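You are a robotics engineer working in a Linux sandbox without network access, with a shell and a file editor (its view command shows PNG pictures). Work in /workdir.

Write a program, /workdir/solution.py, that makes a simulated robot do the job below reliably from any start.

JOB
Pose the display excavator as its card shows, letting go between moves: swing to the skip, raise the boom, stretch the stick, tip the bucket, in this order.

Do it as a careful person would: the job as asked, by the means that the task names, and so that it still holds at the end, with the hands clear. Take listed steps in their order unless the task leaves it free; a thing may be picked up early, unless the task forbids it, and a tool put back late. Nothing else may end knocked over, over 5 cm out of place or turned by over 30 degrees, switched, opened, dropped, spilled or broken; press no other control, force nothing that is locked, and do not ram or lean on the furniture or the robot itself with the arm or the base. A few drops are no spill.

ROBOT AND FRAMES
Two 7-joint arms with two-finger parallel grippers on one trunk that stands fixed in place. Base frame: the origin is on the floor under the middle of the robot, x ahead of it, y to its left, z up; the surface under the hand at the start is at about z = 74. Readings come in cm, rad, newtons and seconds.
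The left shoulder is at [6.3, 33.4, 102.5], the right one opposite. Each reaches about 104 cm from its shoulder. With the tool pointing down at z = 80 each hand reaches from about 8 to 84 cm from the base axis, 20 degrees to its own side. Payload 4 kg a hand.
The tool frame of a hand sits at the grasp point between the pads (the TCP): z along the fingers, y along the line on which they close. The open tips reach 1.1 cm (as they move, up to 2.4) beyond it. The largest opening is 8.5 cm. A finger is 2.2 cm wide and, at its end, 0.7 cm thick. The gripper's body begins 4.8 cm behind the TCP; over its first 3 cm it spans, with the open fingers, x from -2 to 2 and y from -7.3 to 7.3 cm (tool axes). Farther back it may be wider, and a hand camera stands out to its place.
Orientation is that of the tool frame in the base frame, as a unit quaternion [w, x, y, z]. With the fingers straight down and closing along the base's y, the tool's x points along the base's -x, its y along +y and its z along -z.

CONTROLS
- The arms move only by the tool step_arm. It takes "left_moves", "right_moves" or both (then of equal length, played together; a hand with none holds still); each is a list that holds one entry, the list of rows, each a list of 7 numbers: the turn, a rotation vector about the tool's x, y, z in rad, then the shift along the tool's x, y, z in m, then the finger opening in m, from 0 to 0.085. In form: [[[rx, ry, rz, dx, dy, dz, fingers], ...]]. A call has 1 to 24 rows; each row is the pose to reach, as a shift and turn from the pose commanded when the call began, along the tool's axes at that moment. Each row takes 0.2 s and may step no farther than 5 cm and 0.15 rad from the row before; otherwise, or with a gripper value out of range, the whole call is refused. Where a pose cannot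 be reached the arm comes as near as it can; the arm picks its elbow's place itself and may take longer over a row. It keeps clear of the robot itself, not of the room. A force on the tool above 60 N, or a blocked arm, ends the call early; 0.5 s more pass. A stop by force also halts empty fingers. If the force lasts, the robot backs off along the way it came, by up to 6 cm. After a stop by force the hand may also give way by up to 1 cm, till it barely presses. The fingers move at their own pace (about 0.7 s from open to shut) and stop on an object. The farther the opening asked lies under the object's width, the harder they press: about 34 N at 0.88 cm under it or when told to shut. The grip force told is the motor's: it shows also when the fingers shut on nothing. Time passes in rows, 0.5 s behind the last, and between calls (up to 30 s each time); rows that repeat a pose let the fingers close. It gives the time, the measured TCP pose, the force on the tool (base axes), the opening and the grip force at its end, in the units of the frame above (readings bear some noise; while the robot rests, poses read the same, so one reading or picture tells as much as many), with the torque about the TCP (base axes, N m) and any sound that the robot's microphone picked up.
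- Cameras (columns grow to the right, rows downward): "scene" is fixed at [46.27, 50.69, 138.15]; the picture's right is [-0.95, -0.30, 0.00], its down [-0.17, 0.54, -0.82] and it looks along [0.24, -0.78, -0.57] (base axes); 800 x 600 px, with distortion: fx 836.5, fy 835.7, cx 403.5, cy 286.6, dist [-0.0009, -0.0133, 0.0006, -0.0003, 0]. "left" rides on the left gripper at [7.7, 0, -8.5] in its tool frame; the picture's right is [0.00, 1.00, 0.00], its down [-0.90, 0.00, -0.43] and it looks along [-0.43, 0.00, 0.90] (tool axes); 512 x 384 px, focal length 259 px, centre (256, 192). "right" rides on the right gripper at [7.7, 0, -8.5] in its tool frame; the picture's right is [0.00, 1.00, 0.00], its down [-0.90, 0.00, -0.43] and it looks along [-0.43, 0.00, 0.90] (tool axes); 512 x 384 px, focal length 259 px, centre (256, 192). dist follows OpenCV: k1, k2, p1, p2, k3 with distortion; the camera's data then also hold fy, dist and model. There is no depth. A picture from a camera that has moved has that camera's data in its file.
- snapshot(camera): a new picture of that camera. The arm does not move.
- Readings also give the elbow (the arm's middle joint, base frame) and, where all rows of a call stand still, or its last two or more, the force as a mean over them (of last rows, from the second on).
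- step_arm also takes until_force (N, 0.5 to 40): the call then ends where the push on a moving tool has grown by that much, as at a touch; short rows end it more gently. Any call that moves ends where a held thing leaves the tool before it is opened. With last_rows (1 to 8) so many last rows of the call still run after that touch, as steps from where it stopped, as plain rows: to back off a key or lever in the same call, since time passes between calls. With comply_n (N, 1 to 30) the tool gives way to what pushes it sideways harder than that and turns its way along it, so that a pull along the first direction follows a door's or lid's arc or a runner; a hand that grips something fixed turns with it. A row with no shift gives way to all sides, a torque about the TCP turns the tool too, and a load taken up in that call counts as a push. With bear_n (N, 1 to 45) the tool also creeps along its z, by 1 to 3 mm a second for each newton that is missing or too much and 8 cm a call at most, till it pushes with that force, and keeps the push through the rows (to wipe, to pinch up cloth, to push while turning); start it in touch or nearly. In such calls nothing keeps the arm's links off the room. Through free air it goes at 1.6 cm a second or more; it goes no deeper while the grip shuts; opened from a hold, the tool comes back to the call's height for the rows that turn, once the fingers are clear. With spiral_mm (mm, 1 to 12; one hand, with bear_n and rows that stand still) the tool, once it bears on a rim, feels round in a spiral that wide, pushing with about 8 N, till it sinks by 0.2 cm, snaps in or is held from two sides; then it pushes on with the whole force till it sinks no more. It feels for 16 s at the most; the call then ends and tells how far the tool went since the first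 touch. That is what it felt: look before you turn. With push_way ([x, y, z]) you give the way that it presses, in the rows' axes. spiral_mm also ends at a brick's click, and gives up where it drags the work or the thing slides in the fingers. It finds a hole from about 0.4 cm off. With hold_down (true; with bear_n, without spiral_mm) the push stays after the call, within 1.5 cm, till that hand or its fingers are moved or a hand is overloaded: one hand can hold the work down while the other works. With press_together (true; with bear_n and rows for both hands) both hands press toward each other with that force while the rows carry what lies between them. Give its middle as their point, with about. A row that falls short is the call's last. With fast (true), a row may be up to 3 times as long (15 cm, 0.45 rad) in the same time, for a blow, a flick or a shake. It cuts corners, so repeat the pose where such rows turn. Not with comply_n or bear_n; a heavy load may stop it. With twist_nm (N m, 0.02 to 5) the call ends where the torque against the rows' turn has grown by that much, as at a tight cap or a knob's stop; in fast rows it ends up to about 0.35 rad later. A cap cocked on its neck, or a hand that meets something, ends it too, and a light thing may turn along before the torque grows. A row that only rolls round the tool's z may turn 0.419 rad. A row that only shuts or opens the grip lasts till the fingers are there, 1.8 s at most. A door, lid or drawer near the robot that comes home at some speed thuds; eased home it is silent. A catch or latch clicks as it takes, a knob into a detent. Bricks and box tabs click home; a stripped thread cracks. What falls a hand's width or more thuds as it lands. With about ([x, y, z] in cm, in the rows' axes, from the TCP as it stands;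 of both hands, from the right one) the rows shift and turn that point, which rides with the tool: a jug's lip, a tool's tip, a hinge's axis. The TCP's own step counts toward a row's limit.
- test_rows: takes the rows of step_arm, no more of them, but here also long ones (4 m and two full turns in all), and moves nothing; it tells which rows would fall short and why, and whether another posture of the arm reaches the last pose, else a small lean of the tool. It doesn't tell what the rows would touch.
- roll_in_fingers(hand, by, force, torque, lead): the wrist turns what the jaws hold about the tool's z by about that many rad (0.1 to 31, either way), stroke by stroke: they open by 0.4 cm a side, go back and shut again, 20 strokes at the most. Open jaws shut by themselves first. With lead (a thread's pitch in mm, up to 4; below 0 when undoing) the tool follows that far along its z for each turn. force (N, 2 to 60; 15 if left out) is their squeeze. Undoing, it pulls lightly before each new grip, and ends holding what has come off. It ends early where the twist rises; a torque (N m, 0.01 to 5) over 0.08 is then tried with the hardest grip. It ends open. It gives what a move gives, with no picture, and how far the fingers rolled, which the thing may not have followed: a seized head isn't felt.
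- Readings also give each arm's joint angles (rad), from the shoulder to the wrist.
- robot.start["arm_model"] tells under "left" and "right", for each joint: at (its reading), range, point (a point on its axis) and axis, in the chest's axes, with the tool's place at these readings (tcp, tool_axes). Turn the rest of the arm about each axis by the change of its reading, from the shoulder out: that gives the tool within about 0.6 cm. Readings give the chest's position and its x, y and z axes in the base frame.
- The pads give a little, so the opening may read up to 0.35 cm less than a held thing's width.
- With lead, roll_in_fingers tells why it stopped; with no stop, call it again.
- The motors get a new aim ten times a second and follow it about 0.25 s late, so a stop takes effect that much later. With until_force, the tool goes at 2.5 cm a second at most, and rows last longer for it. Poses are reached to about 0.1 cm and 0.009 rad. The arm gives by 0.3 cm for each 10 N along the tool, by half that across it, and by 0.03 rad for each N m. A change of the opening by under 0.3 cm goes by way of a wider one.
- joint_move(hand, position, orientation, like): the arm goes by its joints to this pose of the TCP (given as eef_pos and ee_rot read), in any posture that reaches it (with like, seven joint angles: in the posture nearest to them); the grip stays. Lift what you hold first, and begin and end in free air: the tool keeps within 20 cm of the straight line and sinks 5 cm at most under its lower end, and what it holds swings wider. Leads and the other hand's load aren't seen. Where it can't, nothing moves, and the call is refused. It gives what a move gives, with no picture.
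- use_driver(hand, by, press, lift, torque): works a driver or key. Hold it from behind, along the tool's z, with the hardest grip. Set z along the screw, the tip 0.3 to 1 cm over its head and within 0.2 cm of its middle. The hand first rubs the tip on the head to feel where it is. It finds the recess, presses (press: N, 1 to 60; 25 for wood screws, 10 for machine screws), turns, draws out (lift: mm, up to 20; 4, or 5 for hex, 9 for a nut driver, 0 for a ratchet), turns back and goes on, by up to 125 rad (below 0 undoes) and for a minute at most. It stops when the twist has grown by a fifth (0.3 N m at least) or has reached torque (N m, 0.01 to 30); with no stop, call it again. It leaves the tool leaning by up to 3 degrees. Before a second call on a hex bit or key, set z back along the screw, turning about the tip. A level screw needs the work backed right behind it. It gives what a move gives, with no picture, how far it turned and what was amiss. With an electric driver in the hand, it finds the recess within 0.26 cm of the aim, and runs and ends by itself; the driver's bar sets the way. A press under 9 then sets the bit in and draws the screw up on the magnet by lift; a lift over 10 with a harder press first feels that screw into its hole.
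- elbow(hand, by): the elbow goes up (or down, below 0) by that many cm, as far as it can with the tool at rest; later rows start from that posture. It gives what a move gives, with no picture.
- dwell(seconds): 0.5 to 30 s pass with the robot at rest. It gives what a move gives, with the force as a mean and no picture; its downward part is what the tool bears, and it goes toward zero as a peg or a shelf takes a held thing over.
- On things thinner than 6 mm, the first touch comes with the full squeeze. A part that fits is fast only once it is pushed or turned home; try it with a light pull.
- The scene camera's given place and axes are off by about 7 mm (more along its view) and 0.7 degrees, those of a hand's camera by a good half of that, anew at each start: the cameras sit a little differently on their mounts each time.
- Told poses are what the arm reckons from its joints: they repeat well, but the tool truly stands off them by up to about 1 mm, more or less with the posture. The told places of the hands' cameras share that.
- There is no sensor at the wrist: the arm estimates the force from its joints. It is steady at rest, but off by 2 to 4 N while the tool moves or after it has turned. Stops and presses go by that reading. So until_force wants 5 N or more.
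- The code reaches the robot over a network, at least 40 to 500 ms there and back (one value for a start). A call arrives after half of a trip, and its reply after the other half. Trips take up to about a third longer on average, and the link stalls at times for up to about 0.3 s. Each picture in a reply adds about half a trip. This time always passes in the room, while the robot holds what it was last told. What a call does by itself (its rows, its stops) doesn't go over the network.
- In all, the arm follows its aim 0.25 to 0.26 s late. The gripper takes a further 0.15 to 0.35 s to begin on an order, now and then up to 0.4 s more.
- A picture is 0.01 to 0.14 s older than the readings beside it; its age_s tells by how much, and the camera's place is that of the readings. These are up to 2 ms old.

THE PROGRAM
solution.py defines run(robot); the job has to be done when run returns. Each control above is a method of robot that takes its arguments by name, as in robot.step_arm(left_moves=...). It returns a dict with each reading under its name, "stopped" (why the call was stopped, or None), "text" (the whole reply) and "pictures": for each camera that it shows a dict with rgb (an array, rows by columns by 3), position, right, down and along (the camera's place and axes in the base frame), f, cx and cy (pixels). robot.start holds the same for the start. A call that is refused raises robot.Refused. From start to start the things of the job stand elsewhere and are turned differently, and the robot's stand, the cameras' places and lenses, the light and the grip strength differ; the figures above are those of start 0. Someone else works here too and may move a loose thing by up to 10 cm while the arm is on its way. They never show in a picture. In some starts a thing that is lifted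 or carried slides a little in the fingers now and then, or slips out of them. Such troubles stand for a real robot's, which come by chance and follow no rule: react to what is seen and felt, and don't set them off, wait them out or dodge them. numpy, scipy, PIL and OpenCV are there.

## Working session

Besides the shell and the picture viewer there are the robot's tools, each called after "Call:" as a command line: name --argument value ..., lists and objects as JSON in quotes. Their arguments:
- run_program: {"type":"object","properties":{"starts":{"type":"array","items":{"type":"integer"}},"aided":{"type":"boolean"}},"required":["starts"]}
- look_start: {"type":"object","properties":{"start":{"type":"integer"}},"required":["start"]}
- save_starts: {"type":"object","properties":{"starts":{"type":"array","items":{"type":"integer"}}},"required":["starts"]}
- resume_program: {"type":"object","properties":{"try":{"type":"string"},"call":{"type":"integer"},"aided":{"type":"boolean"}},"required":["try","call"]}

Start 0 reads:
time: 0.0
left_eef_pos: [37.5, 2.9, 100.57]
left_ee_rot: [0.0, -0.001, 1.0, 0.0]
left_contact_force: [0.0, 0.0, 0.0]
left_moment: [0.0, 0.0, 0.0]
left_gripper_width: 8.53
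left_grasp_force: 0.2
left_joint angles: [0.698, 0.342, -0.084, 1.574, 0.03, 1.225, 2.353]
left_elbow: [17.09, 24.38, 142.11]
right_eef_pos: [51.71, -41.19, 105.91]
right_ee_rot: [0.002, -0.001, 1.0, -0.001]
right_contact_force: [0.0, 0.0, 0.0]
right_moment: [0.0, 0.0, 0.0]
right_gripper_width: 8.53
right_grasp_force: 0.0
right_joint angles: [0.463, 0.503, 1.068, 1.381, -0.436, 1.504, -2.564]
right_elbow: [25.0, -24.5, 139.1]
chest position: [-0.01, 0.0, 102.48]
chest axes: [[1.0, 0.0004, 0.0], [-0.0004, 1.0, 0.0], [0.0, 0.0, 1.0]]
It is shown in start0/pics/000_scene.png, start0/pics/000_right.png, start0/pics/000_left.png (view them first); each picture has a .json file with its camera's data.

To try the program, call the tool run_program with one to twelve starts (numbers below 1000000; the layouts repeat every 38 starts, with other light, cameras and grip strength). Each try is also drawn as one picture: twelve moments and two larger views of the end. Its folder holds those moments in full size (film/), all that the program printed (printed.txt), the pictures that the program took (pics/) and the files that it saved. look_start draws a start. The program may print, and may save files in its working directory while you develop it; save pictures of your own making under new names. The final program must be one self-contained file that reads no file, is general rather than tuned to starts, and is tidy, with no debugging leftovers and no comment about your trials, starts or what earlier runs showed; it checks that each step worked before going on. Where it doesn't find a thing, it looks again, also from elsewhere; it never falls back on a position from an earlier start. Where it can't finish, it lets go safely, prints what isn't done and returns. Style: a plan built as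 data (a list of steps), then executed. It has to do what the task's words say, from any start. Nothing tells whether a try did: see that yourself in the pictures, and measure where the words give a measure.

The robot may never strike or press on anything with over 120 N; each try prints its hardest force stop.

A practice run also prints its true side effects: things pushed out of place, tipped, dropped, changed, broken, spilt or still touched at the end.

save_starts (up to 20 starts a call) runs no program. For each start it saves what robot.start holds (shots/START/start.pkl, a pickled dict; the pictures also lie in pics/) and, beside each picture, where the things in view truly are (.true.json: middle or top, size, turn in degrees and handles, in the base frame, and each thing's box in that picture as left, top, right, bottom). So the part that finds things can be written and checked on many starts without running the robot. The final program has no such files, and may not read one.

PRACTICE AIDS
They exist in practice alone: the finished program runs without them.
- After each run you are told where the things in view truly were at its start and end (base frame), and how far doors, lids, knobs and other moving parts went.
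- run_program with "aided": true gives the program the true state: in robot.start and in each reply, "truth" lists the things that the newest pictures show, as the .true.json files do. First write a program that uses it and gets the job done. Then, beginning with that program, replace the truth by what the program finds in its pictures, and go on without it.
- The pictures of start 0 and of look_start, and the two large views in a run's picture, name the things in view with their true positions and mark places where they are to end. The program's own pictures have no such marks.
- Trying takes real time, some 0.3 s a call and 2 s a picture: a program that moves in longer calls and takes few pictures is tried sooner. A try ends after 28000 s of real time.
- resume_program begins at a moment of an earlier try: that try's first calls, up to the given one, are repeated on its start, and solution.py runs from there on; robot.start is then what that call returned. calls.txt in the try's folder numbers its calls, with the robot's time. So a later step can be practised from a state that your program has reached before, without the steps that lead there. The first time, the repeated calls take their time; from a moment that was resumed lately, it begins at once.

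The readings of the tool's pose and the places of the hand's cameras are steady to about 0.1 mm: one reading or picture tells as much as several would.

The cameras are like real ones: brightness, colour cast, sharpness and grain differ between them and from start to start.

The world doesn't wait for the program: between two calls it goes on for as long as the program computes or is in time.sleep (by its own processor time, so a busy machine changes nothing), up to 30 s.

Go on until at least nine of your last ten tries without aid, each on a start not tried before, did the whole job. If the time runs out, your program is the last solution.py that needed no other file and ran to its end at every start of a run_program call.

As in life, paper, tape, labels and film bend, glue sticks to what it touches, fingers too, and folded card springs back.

```bash
cd /workdir; ls -laR . | head -50; cat start0/pics/*.json
```

```text
.:
total 16
drwxr-xr-x  4 agent agent 4096 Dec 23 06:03 .
drwxr-xr-x 22 root  root  4096 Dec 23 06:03 ..
drwxr-xr-x  2 agent agent 4096 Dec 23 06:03 pics
drwxr-xr-x  3 agent agent 4096 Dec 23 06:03 start0

./pics:
total 8
drwxr-xr-x 2 agent agent 4096 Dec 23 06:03 .
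drwxr-xr-x 4 agent agent 4096 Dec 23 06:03 ..

./start0:
total 12
drwxr-xr-x 3 agent agent 4096 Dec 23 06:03 .
drwxr-xr-x 4 agent agent 4096 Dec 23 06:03 ..
drwxr-xr-x 2 agent agent 4096 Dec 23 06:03 pics

./start0/pics:
total 1252
drwxr-xr-x 2 agent agent   4096 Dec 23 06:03 .
drwxr-xr-x 3 agent agent   4096 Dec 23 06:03 ..
-rw-r--r-- 1 agent agent    193 Jan  1  1970 000_left.json
-rw-r--r-- 1 agent agent 301581 Jan  1  1970 000_left.png
-rw-r--r-- 1 agent agent    194 Jan  1  1970 000_right.json
-rw-r--r-- 1 agent agent 283087 Jan  1  1970 000_right.png
-rw-r--r-- 1 agent agent    276 Jan  1  1970 000_scene.json
-rw-r--r-- 1 agent agent 668189 Jan  1  1970 000_scene.png
{"position": [29.84, 2.84, 109.02], "right": [-0.0001, 1.0, 0.0006], "down": [0.9025, -0.0003, 0.4305], "along": [0.4305, 0.0006, -0.9026], "f": 258.9, "cx": 256.0, "cy": 192.0, "age_s": 0.021}{"position": [43.99, -41.2, 114.39], "right": [0.0001, 1.0, -0.0017], "down": [0.9011, 0.0006, 0.4334], "along": [0.4334, -0.0015, -0.9011], "f": 258.9, "cx": 256.0, "cy": 192.0, "age_s": 0.027}{"position": [46.27, 50.69, 138.15], "right": [-0.955, -0.2966, 0.0], "down": [-0.1691, 0.5445, -0.8215], "along": [0.2437, -0.7845, -0.5702], "f": 836.5, "cx": 403.5, "cy": 286.6, "fy": 835.7, "dist": [-0.0009, -0.0133, 0.0006, -0.0003, 0], "model": "radial", "age_s": 0.045}
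```

View /workdir/start0/pics/000_scene.png

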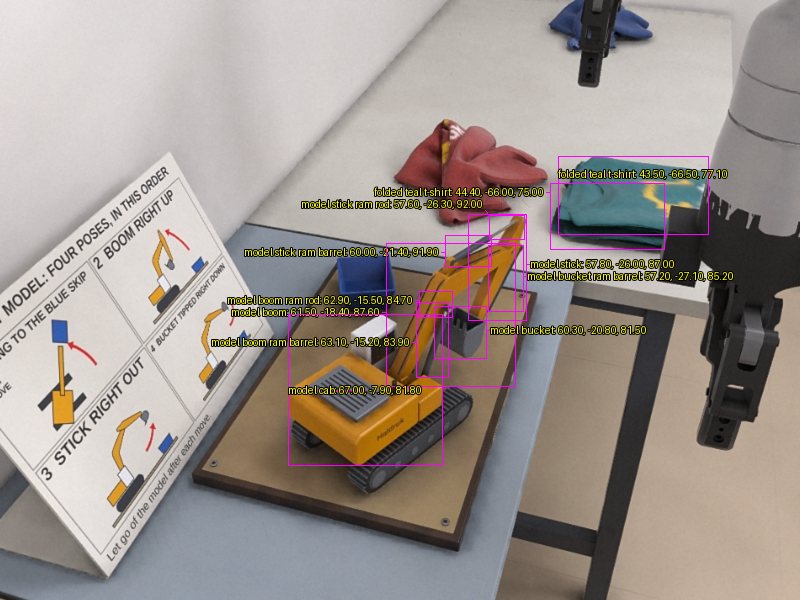

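View /workdir/start0/pics/000_right.png

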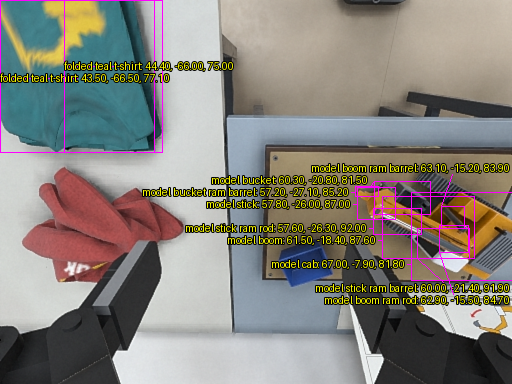

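View /workdir/start0/pics/000_left.png

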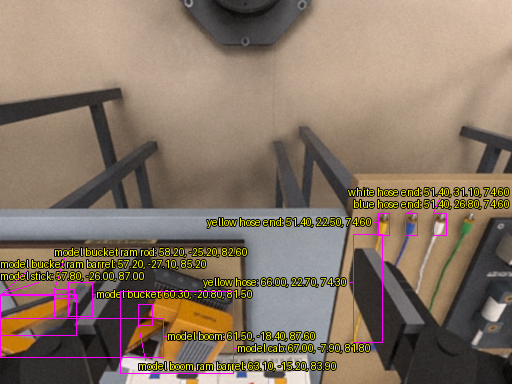

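Call:
save_starts --starts '[0,1,2,3,4,5,6,7,8,9,10,11,12,13,14,15,16,17,18,19]'

```text
shots/0: start.pkl, pics/000_scene.true.json, pics/000_right.true.json, pics/000_left.true.json
shots/1: start.pkl, pics/000_scene.true.json, pics/000_right.true.json, pics/000_left.true.json
shots/2: start.pkl, pics/000_scene.true.json, pics/000_right.true.json, pics/000_left.true.json
shots/3: start.pkl, pics/000_scene.true.json, pics/000_right.true.json, pics/000_left.true.json
shots/4: start.pkl, pics/000_scene.true.json, pics/000_right.true.json, pics/000_left.true.json
shots/5: start.pkl, pics/000_scene.true.json, pics/000_right.true.json, pics/000_left.true.json
shots/6: start.pkl, pics/000_scene.true.json, pics/000_right.true.json, pics/000_left.true.json
shots/7: start.pkl, pics/000_scene.true.json, pics/000_right.true.json, pics/000_left.true.json
shots/8: start.pkl, pics/000_scene.true.json, pics/000_right.true.json, pics/000_left.true.json
shots/9: start.pkl, pics/000_scene.true.json, pics/000_right.true.json, pics/000_left.true.json
shots/10: start.pkl, pics/000_scene.true.json, pics/000_right.true.json, pics/000_left.true.json
shots/11: start.pkl, pics/000_scene.true.json, pics/000_right.true.json, pics/000_left.true.json
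shots/12: start.pkl, pics/000_scene.true.json, pics/000_right.true.json, pics/000_left.true.json
shots/13: start.pkl, pics/000_scene.true.json, pics/000_right.true.json, pics/000_left.true.json
shots/14: start.pkl, pics/000_scene.true.json, pics/000_right.true.json, pics/000_left.true.json
shots/15: start.pkl, pics/000_scene.true.json, pics/000_right.true.json, pics/000_left.true.json
shots/16: start.pkl, pics/000_scene.true.json, pics/000_right.true.json, pics/000_left.true.json
shots/17: start.pkl, pics/000_scene.true.json, pics/000_right.true.json, pics/000_left.true.json
shots/18: start.pkl, pics/000_scene.true.json, pics/000_right.true.json, pics/000_left.true.json
shots/19: start.pkl, pics/000_scene.true.json, pics/000_right.true.json, pics/000_left.true.json
```

Call:
look_start --start 1

```text
time: 0.0
left_eef_pos: [40.86, 63.38, 102.26]
left_ee_rot: [0.0, 0.0, 1.0, 0.0]
left_contact_force: [0.0, 0.0, 0.0]
left_moment: [0.0, 0.0, 0.0]
left_gripper_width: 8.52
left_grasp_force: 0.1
left_joint angles: [-0.487, 0.393, 0.346, 1.457, -0.134, 1.314, -2.299]
left_elbow: [20.1, 41.09, 141.29]
right_eef_pos: [37.6, 0.96, 103.72]
right_ee_rot: [0.0, 0.0, 1.0, 0.0]
right_contact_force: [0.0, 0.0, 0.0]
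right_moment: [0.0, 0.0, 0.0]
right_gripper_width: 8.52
right_grasp_force: 0.1
right_joint angles: [0.813, 0.382, -0.007, 1.408, 0.002, 1.351, 2.321]
right_elbow: [17.21, -22.01, 141.5]
chest position: [0.0, 0.0, 102.47]
chest axes: [[1.0, 0.0, 0.0], [0.0, 1.0, 0.0], [0.0, 0.0, 1.0]]
pictures: runs/002_start1/pics/000_scene.png, runs/002_start1/pics/000_right.png, runs/002_start1/pics/000_left.png
```

Call:
save_starts --starts '[20,21,22,23,24,25,26,27]'

```text
shots/20: start.pkl, pics/000_scene.true.json, pics/000_right.true.json, pics/000_left.true.json
shots/21: start.pkl, pics/000_scene.true.json, pics/000_right.true.json, pics/000_left.true.json
shots/22: start.pkl, pics/000_scene.true.json, pics/000_right.true.json, pics/000_left.true.json
shots/23: start.pkl, pics/000_scene.true.json, pics/000_right.true.json, pics/000_left.true.json
shots/24: start.pkl, pics/000_scene.true.json, pics/000_right.true.json, pics/000_left.true.json
shots/25: start.pkl, pics/000_scene.true.json, pics/000_right.true.json, pics/000_left.true.json
shots/26: start.pkl, pics/000_scene.true.json, pics/000_right.true.json, pics/000_left.true.json
shots/27: start.pkl, pics/000_scene.true.json, pics/000_right.true.json, pics/000_left.true.json
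```

```bash
cd /workdir; ls shots/0 shots/0/pics; for c in scene right left; do cat shots/0/pics/000_$c.true.json; echo; done; python -c "
import pickle
d=pickle.load(open('shots/0/start.pkl','rb'))
for k,v in d.items():
    if k!='pictures': print(k, v)
    else:
        for c,p in v.items(): print(c,{a:(b if a!='rgb' else b.shape) for a,b in p.items()})
"; nproc; free -g; pip list 2>/dev/null
```

```text
shots/0:
pics
start.pkl

shots/0/pics:
000_left.json
000_left.png
000_left.true.json
000_right.json
000_right.png
000_right.true.json
000_scene.json
000_scene.png
000_scene.true.json
{"time_s": 0.0, "things": [{"name": "model stick ram rod", "centre": [57.6, -26.3, 92.0], "moves": "turns", "axis": [-0.9, 0.44, 0.0], "pivot": [56.3, -29.0, 92.0], "now": 41.4, "shut_open": [-120.0, 120.0], "box": [489, 215, 524, 239]}, {"name": "model stick", "centre": [57.8, -26.0, 87.0], "moves": "turns", "axis": [-0.9, 0.44, 0.0], "pivot": [57.2, -27.3, 89.0], "now": -45.0, "shut_open": [-45.0, 40.0], "box": [468, 214, 526, 320]}, {"name": "model stick ram barrel", "centre": [60.0, -21.4, 91.9], "moves": "turns", "axis": [-0.9, 0.44, 0.0], "pivot": [61.3, -18.7, 91.9], "now": -3.5, "shut_open": [-120.0, 120.0], "box": [445, 235, 491, 266]}, {"name": "model bucket ram barrel", "centre": [57.2, -27.1, 85.2], "moves": "turns", "axis": [-0.9, 0.44, 0.0], "pivot": [56.1, -29.4, 88.2], "now": -2.7, "shut_open": [-120.0, 120.0], "box": [488, 245, 523, 311]}, {"name": "model bucket ram rod", "centre": [58.2, -25.2, 82.6], "moves": "turns", "axis": [-0.9, 0.44, 0.0], "pivot": [59.3, -22.9, 79.7], "now": 67.3, "shut_open": [-120.0, 120.0]}, {"name": "model boom", "centre": [61.5, -18.4, 87.6], "moves": "turns", "axis": [-0.9, 0.44, 0.0], "pivot": [64.7, -11.8, 81.5], "now": -0.0, "shut_open":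 [0.0, 26.0], "box": [386, 243, 515, 386]}, {"name": "model bucket", "centre": [60.3, -20.8, 81.5], "moves": "turns", "axis": [0.9, -0.44, 0.0], "pivot": [59.4, -22.7, 81.9], "now": 70.0, "shut_open": [0.0, 70.0], "box": [434, 306, 486, 358]}, {"name": "model boom ram rod", "centre": [62.9, -15.5, 84.7], "moves": "turns", "axis": [-0.9, 0.44, 0.0], "pivot": [62.2, -16.9, 88.0], "now": 0.0, "shut_open": [-120.0, 120.0], "box": [419, 291, 452, 317]}, {"name": "yellow hose end", "centre": [51.4, 22.5, 74.6], "size": [1.2, 1.4, 3.6], "yaw": -90.0, "tilt": 90, "foot_top_z": [73.7, 75.5]}, {"name": "model boom ram barrel", "centre": [63.1, -15.2, 83.9], "moves": "turns", "axis": [-0.9, 0.44, 0.0], "pivot": [63.8, -13.8, 80.6], "now": -0.0, "shut_open": [-120.0, 120.0], "box": [416, 302, 448, 377]}, {"name": "model cab", "centre": [67.0, -7.9, 81.8], "moves": "turns", "axis": [0.0, 0.0, 1.0], "pivot": [65.5, -10.2, 79.6], "now": -0.0, "shut_open": [-15.0, 75.0], "box": [288, 314, 442, 465]}, {"name": "blue hose end", "centre": [51.4, 26.8, 74.6], "size": [1.2, 1.4, 3.6], "yaw": -90.0, "tilt": 90, "foot_top_z": [73.7, 75.5]}, {"name": "folded teal t-shirt", "centre": [43.5, -66.5, 77.1], "size": [21.5, 24.4, 2.1], "yaw": -89.0, "tilt": 0, "foot_top_z": [76.1, 78.1], "box": [558, 156, 708, 234]}, {"name": "folded teal t-shirt", "centre": [44.4, -66.0, 75.0], "size": [21.5, 24.4, 2.1], "yaw": -91.0, "tilt": 0, "foot_top_z": [73.8, 76.2], "box": [550, 183, 664, 249]}, {"name": "white hose end", "centre": [51.4, 31.1, 74.6], "size": [1.2, 1.4, 3.6], "yaw": -90.0, "tilt": 90, "foot_top_z": [73.7, 75.5]}, {"name": "yellow hose", "centre": [66.0, 22.7, 74.3], "corners": [[53.1, 22.5, 74.6], [53.1, 22.5, 74.6], [78.9, 22.5, 74.6], [78.9, 22.5, 74.6]], "top_z": 74.6}]}
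{"time_s": 0.0, "things": [{"name": "model stick ram rod", "centre": [57.6, -26.3, 92.0], "moves": "turns", "axis": [-0.9, 0.44, 0.0], "pivot": [56.3, -29.0, 92.0], "now": 41.4, "shut_open": [-120.0, 120.0], "box": [373, 208, 421, 234]}, {"name": "model stick", "centre": [57.8, -26.0, 87.0], "moves": "turns", "axis": [-0.9, 0.44, 0.0], "pivot": [57.2, -27.3, 89.0], "now": -45.0, "shut_open": [-45.0, 40.0], "box": [357, 187, 395, 219]}, {"name": "model stick ram barrel", "centre": [60.0, -21.4, 91.9], "moves": "turns", "axis": [-0.9, 0.44, 0.0], "pivot": [61.3, -18.7, 91.9], "now": -3.5, "shut_open": [-120.0, 120.0], "box": [417, 228, 469, 258]}, {"name": "model bucket ram barrel", "centre": [57.2, -27.1, 85.2], "moves": "turns", "axis": [-0.9, 0.44, 0.0], "pivot": [56.1, -29.4, 88.2], "now": -2.7, "shut_open": [-120.0, 120.0], "box": [355, 186, 378, 196]}, {"name": "model bucket ram rod", "centre": [58.2, -25.2, 82.6], "moves": "turns", "axis": [-0.9, 0.44, 0.0], "pivot": [59.3, -22.9, 79.7], "now": 67.3, "shut_open": [-120.0, 120.0]}, {"name": "model boom", "centre": [61.5, -18.4, 87.6], "moves": "turns", "axis": [-0.9, 0.44, 0.0], "pivot": [64.7, -11.8, 81.5], "now": -0.0, "shut_open": [0.0, 26.0], "box": [382, 196, 474, 258]}, {"name": "model bucket", "centre": [60.3, -20.8, 81.5], "moves": "turns", "axis": [0.9, -0.44, 0.0], "pivot": [59.4, -22.7, 81.9], "now": 70.0, "shut_open": [0.0, 70.0], "box": [374, 181, 430, 214]}, {"name": "model boom ram rod", "centre": [62.9, -15.5, 84.7], "moves": "turns", "axis": [-0.9, 0.44, 0.0], "pivot": [62.2, -16.9, 88.0], "now": 0.0, "shut_open": [-120.0, 120.0], "box": [439, 225, 468, 252]}, {"name": "yellow hose end", "centre": [51.4, 22.5, 74.6], "size": [1.2, 1.4, 3.6], "yaw": -90.0, "tilt": 90, "foot_top_z": [73.7, 75.5]}, {"name":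 "model boom ram barrel", "centre": [63.1, -15.2, 83.9], "moves": "turns", "axis": [-0.9, 0.44, 0.0], "pivot": [63.8, -13.8, 80.6], "now": -0.0, "shut_open": [-120.0, 120.0], "box": [441, 206, 464, 228]}, {"name": "model cab", "centre": [67.0, -7.9, 81.8], "moves": "turns", "axis": [0.0, 0.0, 1.0], "pivot": [65.5, -10.2, 79.6], "now": -0.0, "shut_open": [-15.0, 75.0], "box": [411, 192, 512, 280]}, {"name": "blue hose end", "centre": [51.4, 26.8, 74.6], "size": [1.2, 1.4, 3.6], "yaw": -90.0, "tilt": 90, "foot_top_z": [73.7, 75.5]}, {"name": "folded teal t-shirt", "centre": [43.5, -66.5, 77.1], "size": [21.5, 24.4, 2.1], "yaw": -89.0, "tilt": 0, "foot_top_z": [76.1, 78.1], "box": [0, 0, 154, 152]}, {"name": "folded teal t-shirt", "centre": [44.4, -66.0, 75.0], "size": [21.5, 24.4, 2.1], "yaw": -91.0, "tilt": 0, "foot_top_z": [73.8, 76.2], "box": [64, 0, 162, 152]}, {"name": "white hose end", "centre": [51.4, 31.1, 74.6], "size": [1.2, 1.4, 3.6], "yaw": -90.0, "tilt": 90, "foot_top_z": [73.7, 75.5]}, {"name": "yellow hose", "centre": [66.0, 22.7, 74.3], "corners": [[53.1, 22.5, 74.6], [53.1, 22.5, 74.6], [78.9, 22.5, 74.6], [78.9, 22.5, 74.6]], "top_z": 74.6}]}
{"time_s": 0.0, "things": [{"name": "model stick ram rod", "centre": [57.6, -26.3, 92.0], "moves": "turns", "axis": [-0.9, 0.44, 0.0], "pivot": [56.3, -29.0, 92.0], "now": 41.4, "shut_open": [-120.0, 120.0]}, {"name": "model stick", "centre": [57.8, -26.0, 87.0], "moves": "turns", "axis": [-0.9, 0.44, 0.0], "pivot": [57.2, -27.3, 89.0], "now": -45.0, "shut_open": [-45.0, 40.0], "box": [0, 294, 76, 335]}, {"name": "model stick ram barrel", "centre": [60.0, -21.4, 91.9], "moves": "turns", "axis": [-0.9, 0.44, 0.0], "pivot": [61.3, -18.7, 91.9], "now": -3.5, "shut_open": [-120.0, 120.0]}, {"name": "model bucket ram barrel",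 "centre": [57.2, -27.1, 85.2], "moves": "turns", "axis": [-0.9, 0.44, 0.0], "pivot": [56.1, -29.4, 88.2], "now": -2.7, "shut_open": [-120.0, 120.0], "box": [0, 295, 54, 318]}, {"name": "model bucket ram rod", "centre": [58.2, -25.2, 82.6], "moves": "turns", "axis": [-0.9, 0.44, 0.0], "pivot": [59.3, -22.9, 79.7], "now": 67.3, "shut_open": [-120.0, 120.0], "box": [54, 289, 74, 298]}, {"name": "model boom", "centre": [61.5, -18.4, 87.6], "moves": "turns", "axis": [-0.9, 0.44, 0.0], "pivot": [64.7, -11.8, 81.5], "now": -0.0, "shut_open": [0.0, 26.0], "box": [0, 318, 163, 357]}, {"name": "model bucket", "centre": [60.3, -20.8, 81.5], "moves": "turns", "axis": [0.9, -0.44, 0.0], "pivot": [59.4, -22.7, 81.9], "now": 70.0, "shut_open": [0.0, 70.0], "box": [68, 282, 92, 316]}, {"name": "model boom ram rod", "centre": [62.9, -15.5, 84.7], "moves": "turns", "axis": [-0.9, 0.44, 0.0], "pivot": [62.2, -16.9, 88.0], "now": 0.0, "shut_open": [-120.0, 120.0]}, {"name": "yellow hose end", "centre": [51.4, 22.5, 74.6], "size": [1.2, 1.4, 3.6], "yaw": -90.0, "tilt": 90, "foot_top_z": [73.7, 75.5], "box": [378, 213, 389, 235]}, {"name": "model boom ram barrel", "centre": [63.1, -15.2, 83.9], "moves": "turns", "axis": [-0.9, 0.44, 0.0], "pivot": [63.8, -13.8, 80.6], "now": -0.0, "shut_open": [-120.0, 120.0], "box": [138, 304, 152, 325]}, {"name": "model cab", "centre": [67.0, -7.9, 81.8], "moves": "turns", "axis": [0.0, 0.0, 1.0], "pivot": [65.5, -10.2, 79.6], "now": -0.0, "shut_open": [-15.0, 75.0], "box": [120, 291, 233, 373]}, {"name": "blue hose end", "centre": [51.4, 26.8, 74.6], "size": [1.2, 1.4, 3.6], "yaw": -90.0, "tilt": 90, "foot_top_z": [73.7, 75.5], "box": [405, 213, 417, 235]}, {"name": "folded teal t-shirt", "centre": [43.5, -66.5, 77.1], "size": [21.5, 24.4, 2.1], "yaw": -89.0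, "tilt": 0, "foot_top_z": [76.1, 78.1]}, {"name": "folded teal t-shirt", "centre": [44.4, -66.0, 75.0], "size": [21.5, 24.4, 2.1], "yaw": -91.0, "tilt": 0, "foot_top_z": [73.8, 76.2]}, {"name": "white hose end", "centre": [51.4, 31.1, 74.6], "size": [1.2, 1.4, 3.6], "yaw": -90.0, "tilt": 90, "foot_top_z": [73.7, 75.5], "box": [433, 213, 446, 235]}, {"name": "yellow hose", "centre": [66.0, 22.7, 74.3], "corners": [[53.1, 22.5, 74.6], [53.1, 22.5, 74.6], [78.9, 22.5, 74.6], [78.9, 22.5, 74.6]], "top_z": 74.6, "box": [353, 234, 382, 342]}]}
stopped None
text time: 0.0
left_eef_pos: [37.5, 2.9, 100.57]
left_ee_rot: [0.0, -0.001, 1.0, 0.0]
left_contact_force: [0.0, 0.0, 0.0]
left_moment: [0.0, 0.0, 0.0]
left_gripper_width: 8.53
left_grasp_force: 0.2
left_joint angles: [0.698, 0.342, -0.084, 1.574, 0.03, 1.225, 2.353]
left_elbow: [17.09, 24.38, 142.11]
right_eef_pos: [51.71, -41.19, 105.91]
right_ee_rot: [0.002, -0.001, 1.0, -0.001]
right_contact_force: [0.0, 0.0, 0.0]
right_moment: [0.0, 0.0, 0.0]
right_gripper_width: 8.53
right_grasp_force: 0.0
right_joint angles: [0.463, 0.503, 1.068, 1.381, -0.436, 1.504, -2.564]
right_elbow: [25.0, -24.5, 139.1]
chest position: [-0.01, 0.0, 102.48]
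chest axes: [[1.0, 0.0004, 0.0], [-0.0004, 1.0, 0.0], [0.0, 0.0, 1.0]]
time 0.0
left_eef_pos [37.5, 2.9, 100.57]
left_ee_rot [0.0, -0.001, 1.0, 0.0]
left_contact_force [0.0, 0.0, 0.0]
left_moment [0.0, 0.0, 0.0]
left_gripper_width 8.53
left_grasp_force 0.2
left_joint angles [0.698, 0.342, -0.084, 1.574, 0.03, 1.225, 2.353]
left_elbow [17.09, 24.38, 142.11]
right_eef_pos [51.71, -41.19, 105.91]
right_ee_rot [0.002, -0.001, 1.0, -0.001]
right_contact_force [0.0, 0.0, 0.0]
right_moment [0.0, 0.0, 0.0]
right_gripper_width 8.53
right_grasp_force 0.0
right_joint angles [0.463, 0.503, 1.068, 1.381, -0.436, 1.504, -2.564]
right_elbow [25.0, -24.5, 139.1]
chest position [-0.01, 0.0, 102.48]
chest axes [[1.0, 0.0004, 0.0], [-0.0004, 1.0, 0.0], [0.0, 0.0, 1.0]]
scene {'position': array([ 46.27,  50.69, 138.15]), 'right': array([-0.955 , -0.2966,  0.    ]), 'down': array([-0.1691,  0.5445, -0.8215]), 'along': array([ 0.2437, -0.7845, -0.5702]), 'f': 836.5, 'cx': 403.5, 'cy': 286.6, 'fy': 835.7, 'dist': array([-0.0009, -0.0133,  0.0006, -0.0003,  0.    ]), 'model': 'radial', 'age_s': 0.045, 'rgb': (600, 800, 3)}
right {'position': array([ 43.99, -41.2 , 114.39]), 'right': array([ 1.0e-04,  1.0e+00, -1.7e-03]), 'down': array([9.011e-01, 6.000e-04, 4.334e-01]), 'along': array([ 0.4334, -0.0015, -0.9011]), 'f': 258.9, 'cx': 256.0, 'cy': 192.0, 'age_s': 0.027, 'rgb': (384, 512, 3)}
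left {'position': array([ 29.84,   2.84, 109.02]), 'right': array([-1.e-04,  1.e+00,  6.e-04]), 'down': array([ 9.025e-01, -3.000e-04,  4.305e-01]), 'along': array([ 4.305e-01,  6.000e-04, -9.026e-01]), 'f': 258.9, 'cx': 256.0, 'cy': 192.0, 'age_s': 0.021, 'rgb': (384, 512, 3)}
arm_model {'left': {'at': [0.69866, 0.34261, -0.08465, 1.57429, 0.03002, 1.22609, 2.35183], 'range': [[-3.05433, 3.05433], [-2.19911, 2.19911], [-3.05433, 3.05433], [0.03491, 2.53073], [-3.05433, 3.05433], [-2.04204, 2.04204], [-3.05433, 3.05433]], 'point': [[6.0, 33.0, -12.84], [6.35, 33.41, 0.0], [12.17, 29.35, 19.82], [17.13, 24.36, 39.65], [30.51, 9.99, 32.62], [37.52, 2.9, 29.04], [37.51, 2.89, 12.3]], 'axis': [[0.0, 0.0, -1.0], [0.6432, 0.7657, 0.0], [0.2572, -0.216, 0.9419], [0.7018, 0.7118, -0.0284], [0.6634, -0.6676, -0.338], [0.7093, 0.7049, -0.0001], [-0.0001, 0.0, -1.0]], 'slides': [False, False, False, False, False, False, False], 'tcp': [37.51, 2.89, -1.91], 'tool_axes': [[-1.0, -0.0012, 0.0001], [-0.0012, 1.0, 0.0], [-0.0001, 0.0, -1.0]]}, 'right': {'at': [0.46199, 0.50231, 1.06762, 1.38073, -0.43616, 1.50412, -2.56302], 'range': [[-3.05433, 3.05433], [-2.19911, 2.19911], [-3.05433, 3.05433], [0.03491, 2.53073], [-3.05433, 3.05433], [-2.04204, 2.04204], [-3.05433, 3.05433]], 'point': [[6.0, -33.0, -12.84], [6.24, -33.48, 0.0], [15.59, -29.54, 18.44], [24.96, -24.53, 36.61], [42.69, -35.39, 35.04], [51.56, -41.14, 34.37], [51.63, -41.17, 17.63]], 'axis': [[0.0, 0.0, 1.0], [-0.4457, 0.8952, 0.0], [-0.431, -0.2146, -0.8765], [0.4724, 0.7739, -0.4218], [-0.8364, 0.5446, 0.0625], [0.5457, 0.838, -0.0001], [-0.0033, 0.0023, 1.0]], 'slides': [False, False, False, False, False, False, False], 'tcp': [51.68, -41.2, 3.43], 'tool_axes': [[-1.0, -0.0013, -0.0033], [-0.0013, 1.0, -0.0023], [0.0033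, -0.0023, -1.0]]}}
2
               total        used        free      shared  buff/cache   available
Mem:               3           0           3           0           0           3
Swap:              0           0           0
```

View /workdir/runs/002_start1/pics/000_scene.png

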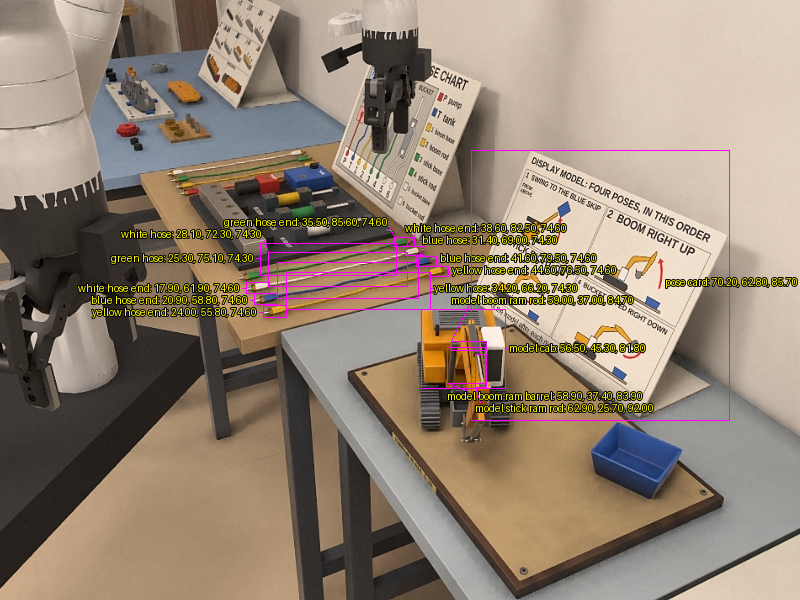

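```bash
cd /workdir; mkdir -p dev; cat > dev/sheet.py <<'E'
import pickle,cv2,numpy as np,json
for k in range(0,28,4):
    ims=[]
    for s in range(k,k+4):
        d=pickle.load(open(f'shots/{s}/start.pkl','rb'))
        im=d['pictures']['scene']['rgb'][...,::-1].copy()
        cv2.putText(im,str(s),(10,40),0,1.3,(0,0,255),3)
        ims.append(im)
    cv2.imwrite(f'dev/sheet{k//4}.png',np.vstack([np.hstack(ims[:2]),np.hstack(ims[2:])]))
for s in range(28):
    d=pickle.load(open(f'shots/{s}/start.pkl','rb'))
    T={}
    for c in ('scene','left','right'):
        for t in json.load(open(f'shots/{s}/pics/000_{c}.true.json'))['things']: T[t['name']]=t
    cab=T.get('model cab');b=T.get('model boom');st=T.get('model stick');bu=T.get('model bucket')
    h=np.array(st['pivot'])-np.array(cab['pivot'])
    print(s,cab['pivot'],'head %.1f'%np.degrees(np.arctan2(h[1],h[0])),cab['now'],cab['shut_open'],b['now'],b['shut_open'],st['now'],st['shut_open'],bu and (bu['now'],bu['shut_open']),'cam',d['pictures']['scene']['position'],d['pictures']['scene']['f'],d['left_eef_pos'],d['right_eef_pos'],d['chest position'] if 'chest position' in d else '')
    print('      ',[n for n in T if not n.startswith('model') and 'hose' not in n])
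E
python dev/sheet.py; python -V; python -c "import scipy,cv2,numpy;print(scipy.__version__,cv2.__version__,numpy.__version__)"
```

```text
0 [65.5, -10.2, 79.6] head -115.9 -0.0 [-15.0, 75.0] -0.0 [0.0, 26.0] -45.0 [-45.0, 40.0] (70.0, [0.0, 70.0]) cam [ 46.27  50.69 138.15] 836.5 [37.5, 2.9, 100.57] [51.71, -41.19, 105.91] [-0.01, 0.0, 102.48]
       ['folded teal t-shirt']
Python 3.13.15
1.16.1 4.12.0 2.3.5Traceback (most recent call last):
  File "/workdir/dev/sheet.py", line 16, in <module>
    h=np.array(st['pivot'])-np.array(cab['pivot'])
               ~~^^^^^^^^^
TypeError: 'NoneType' object is not subscriptable
```

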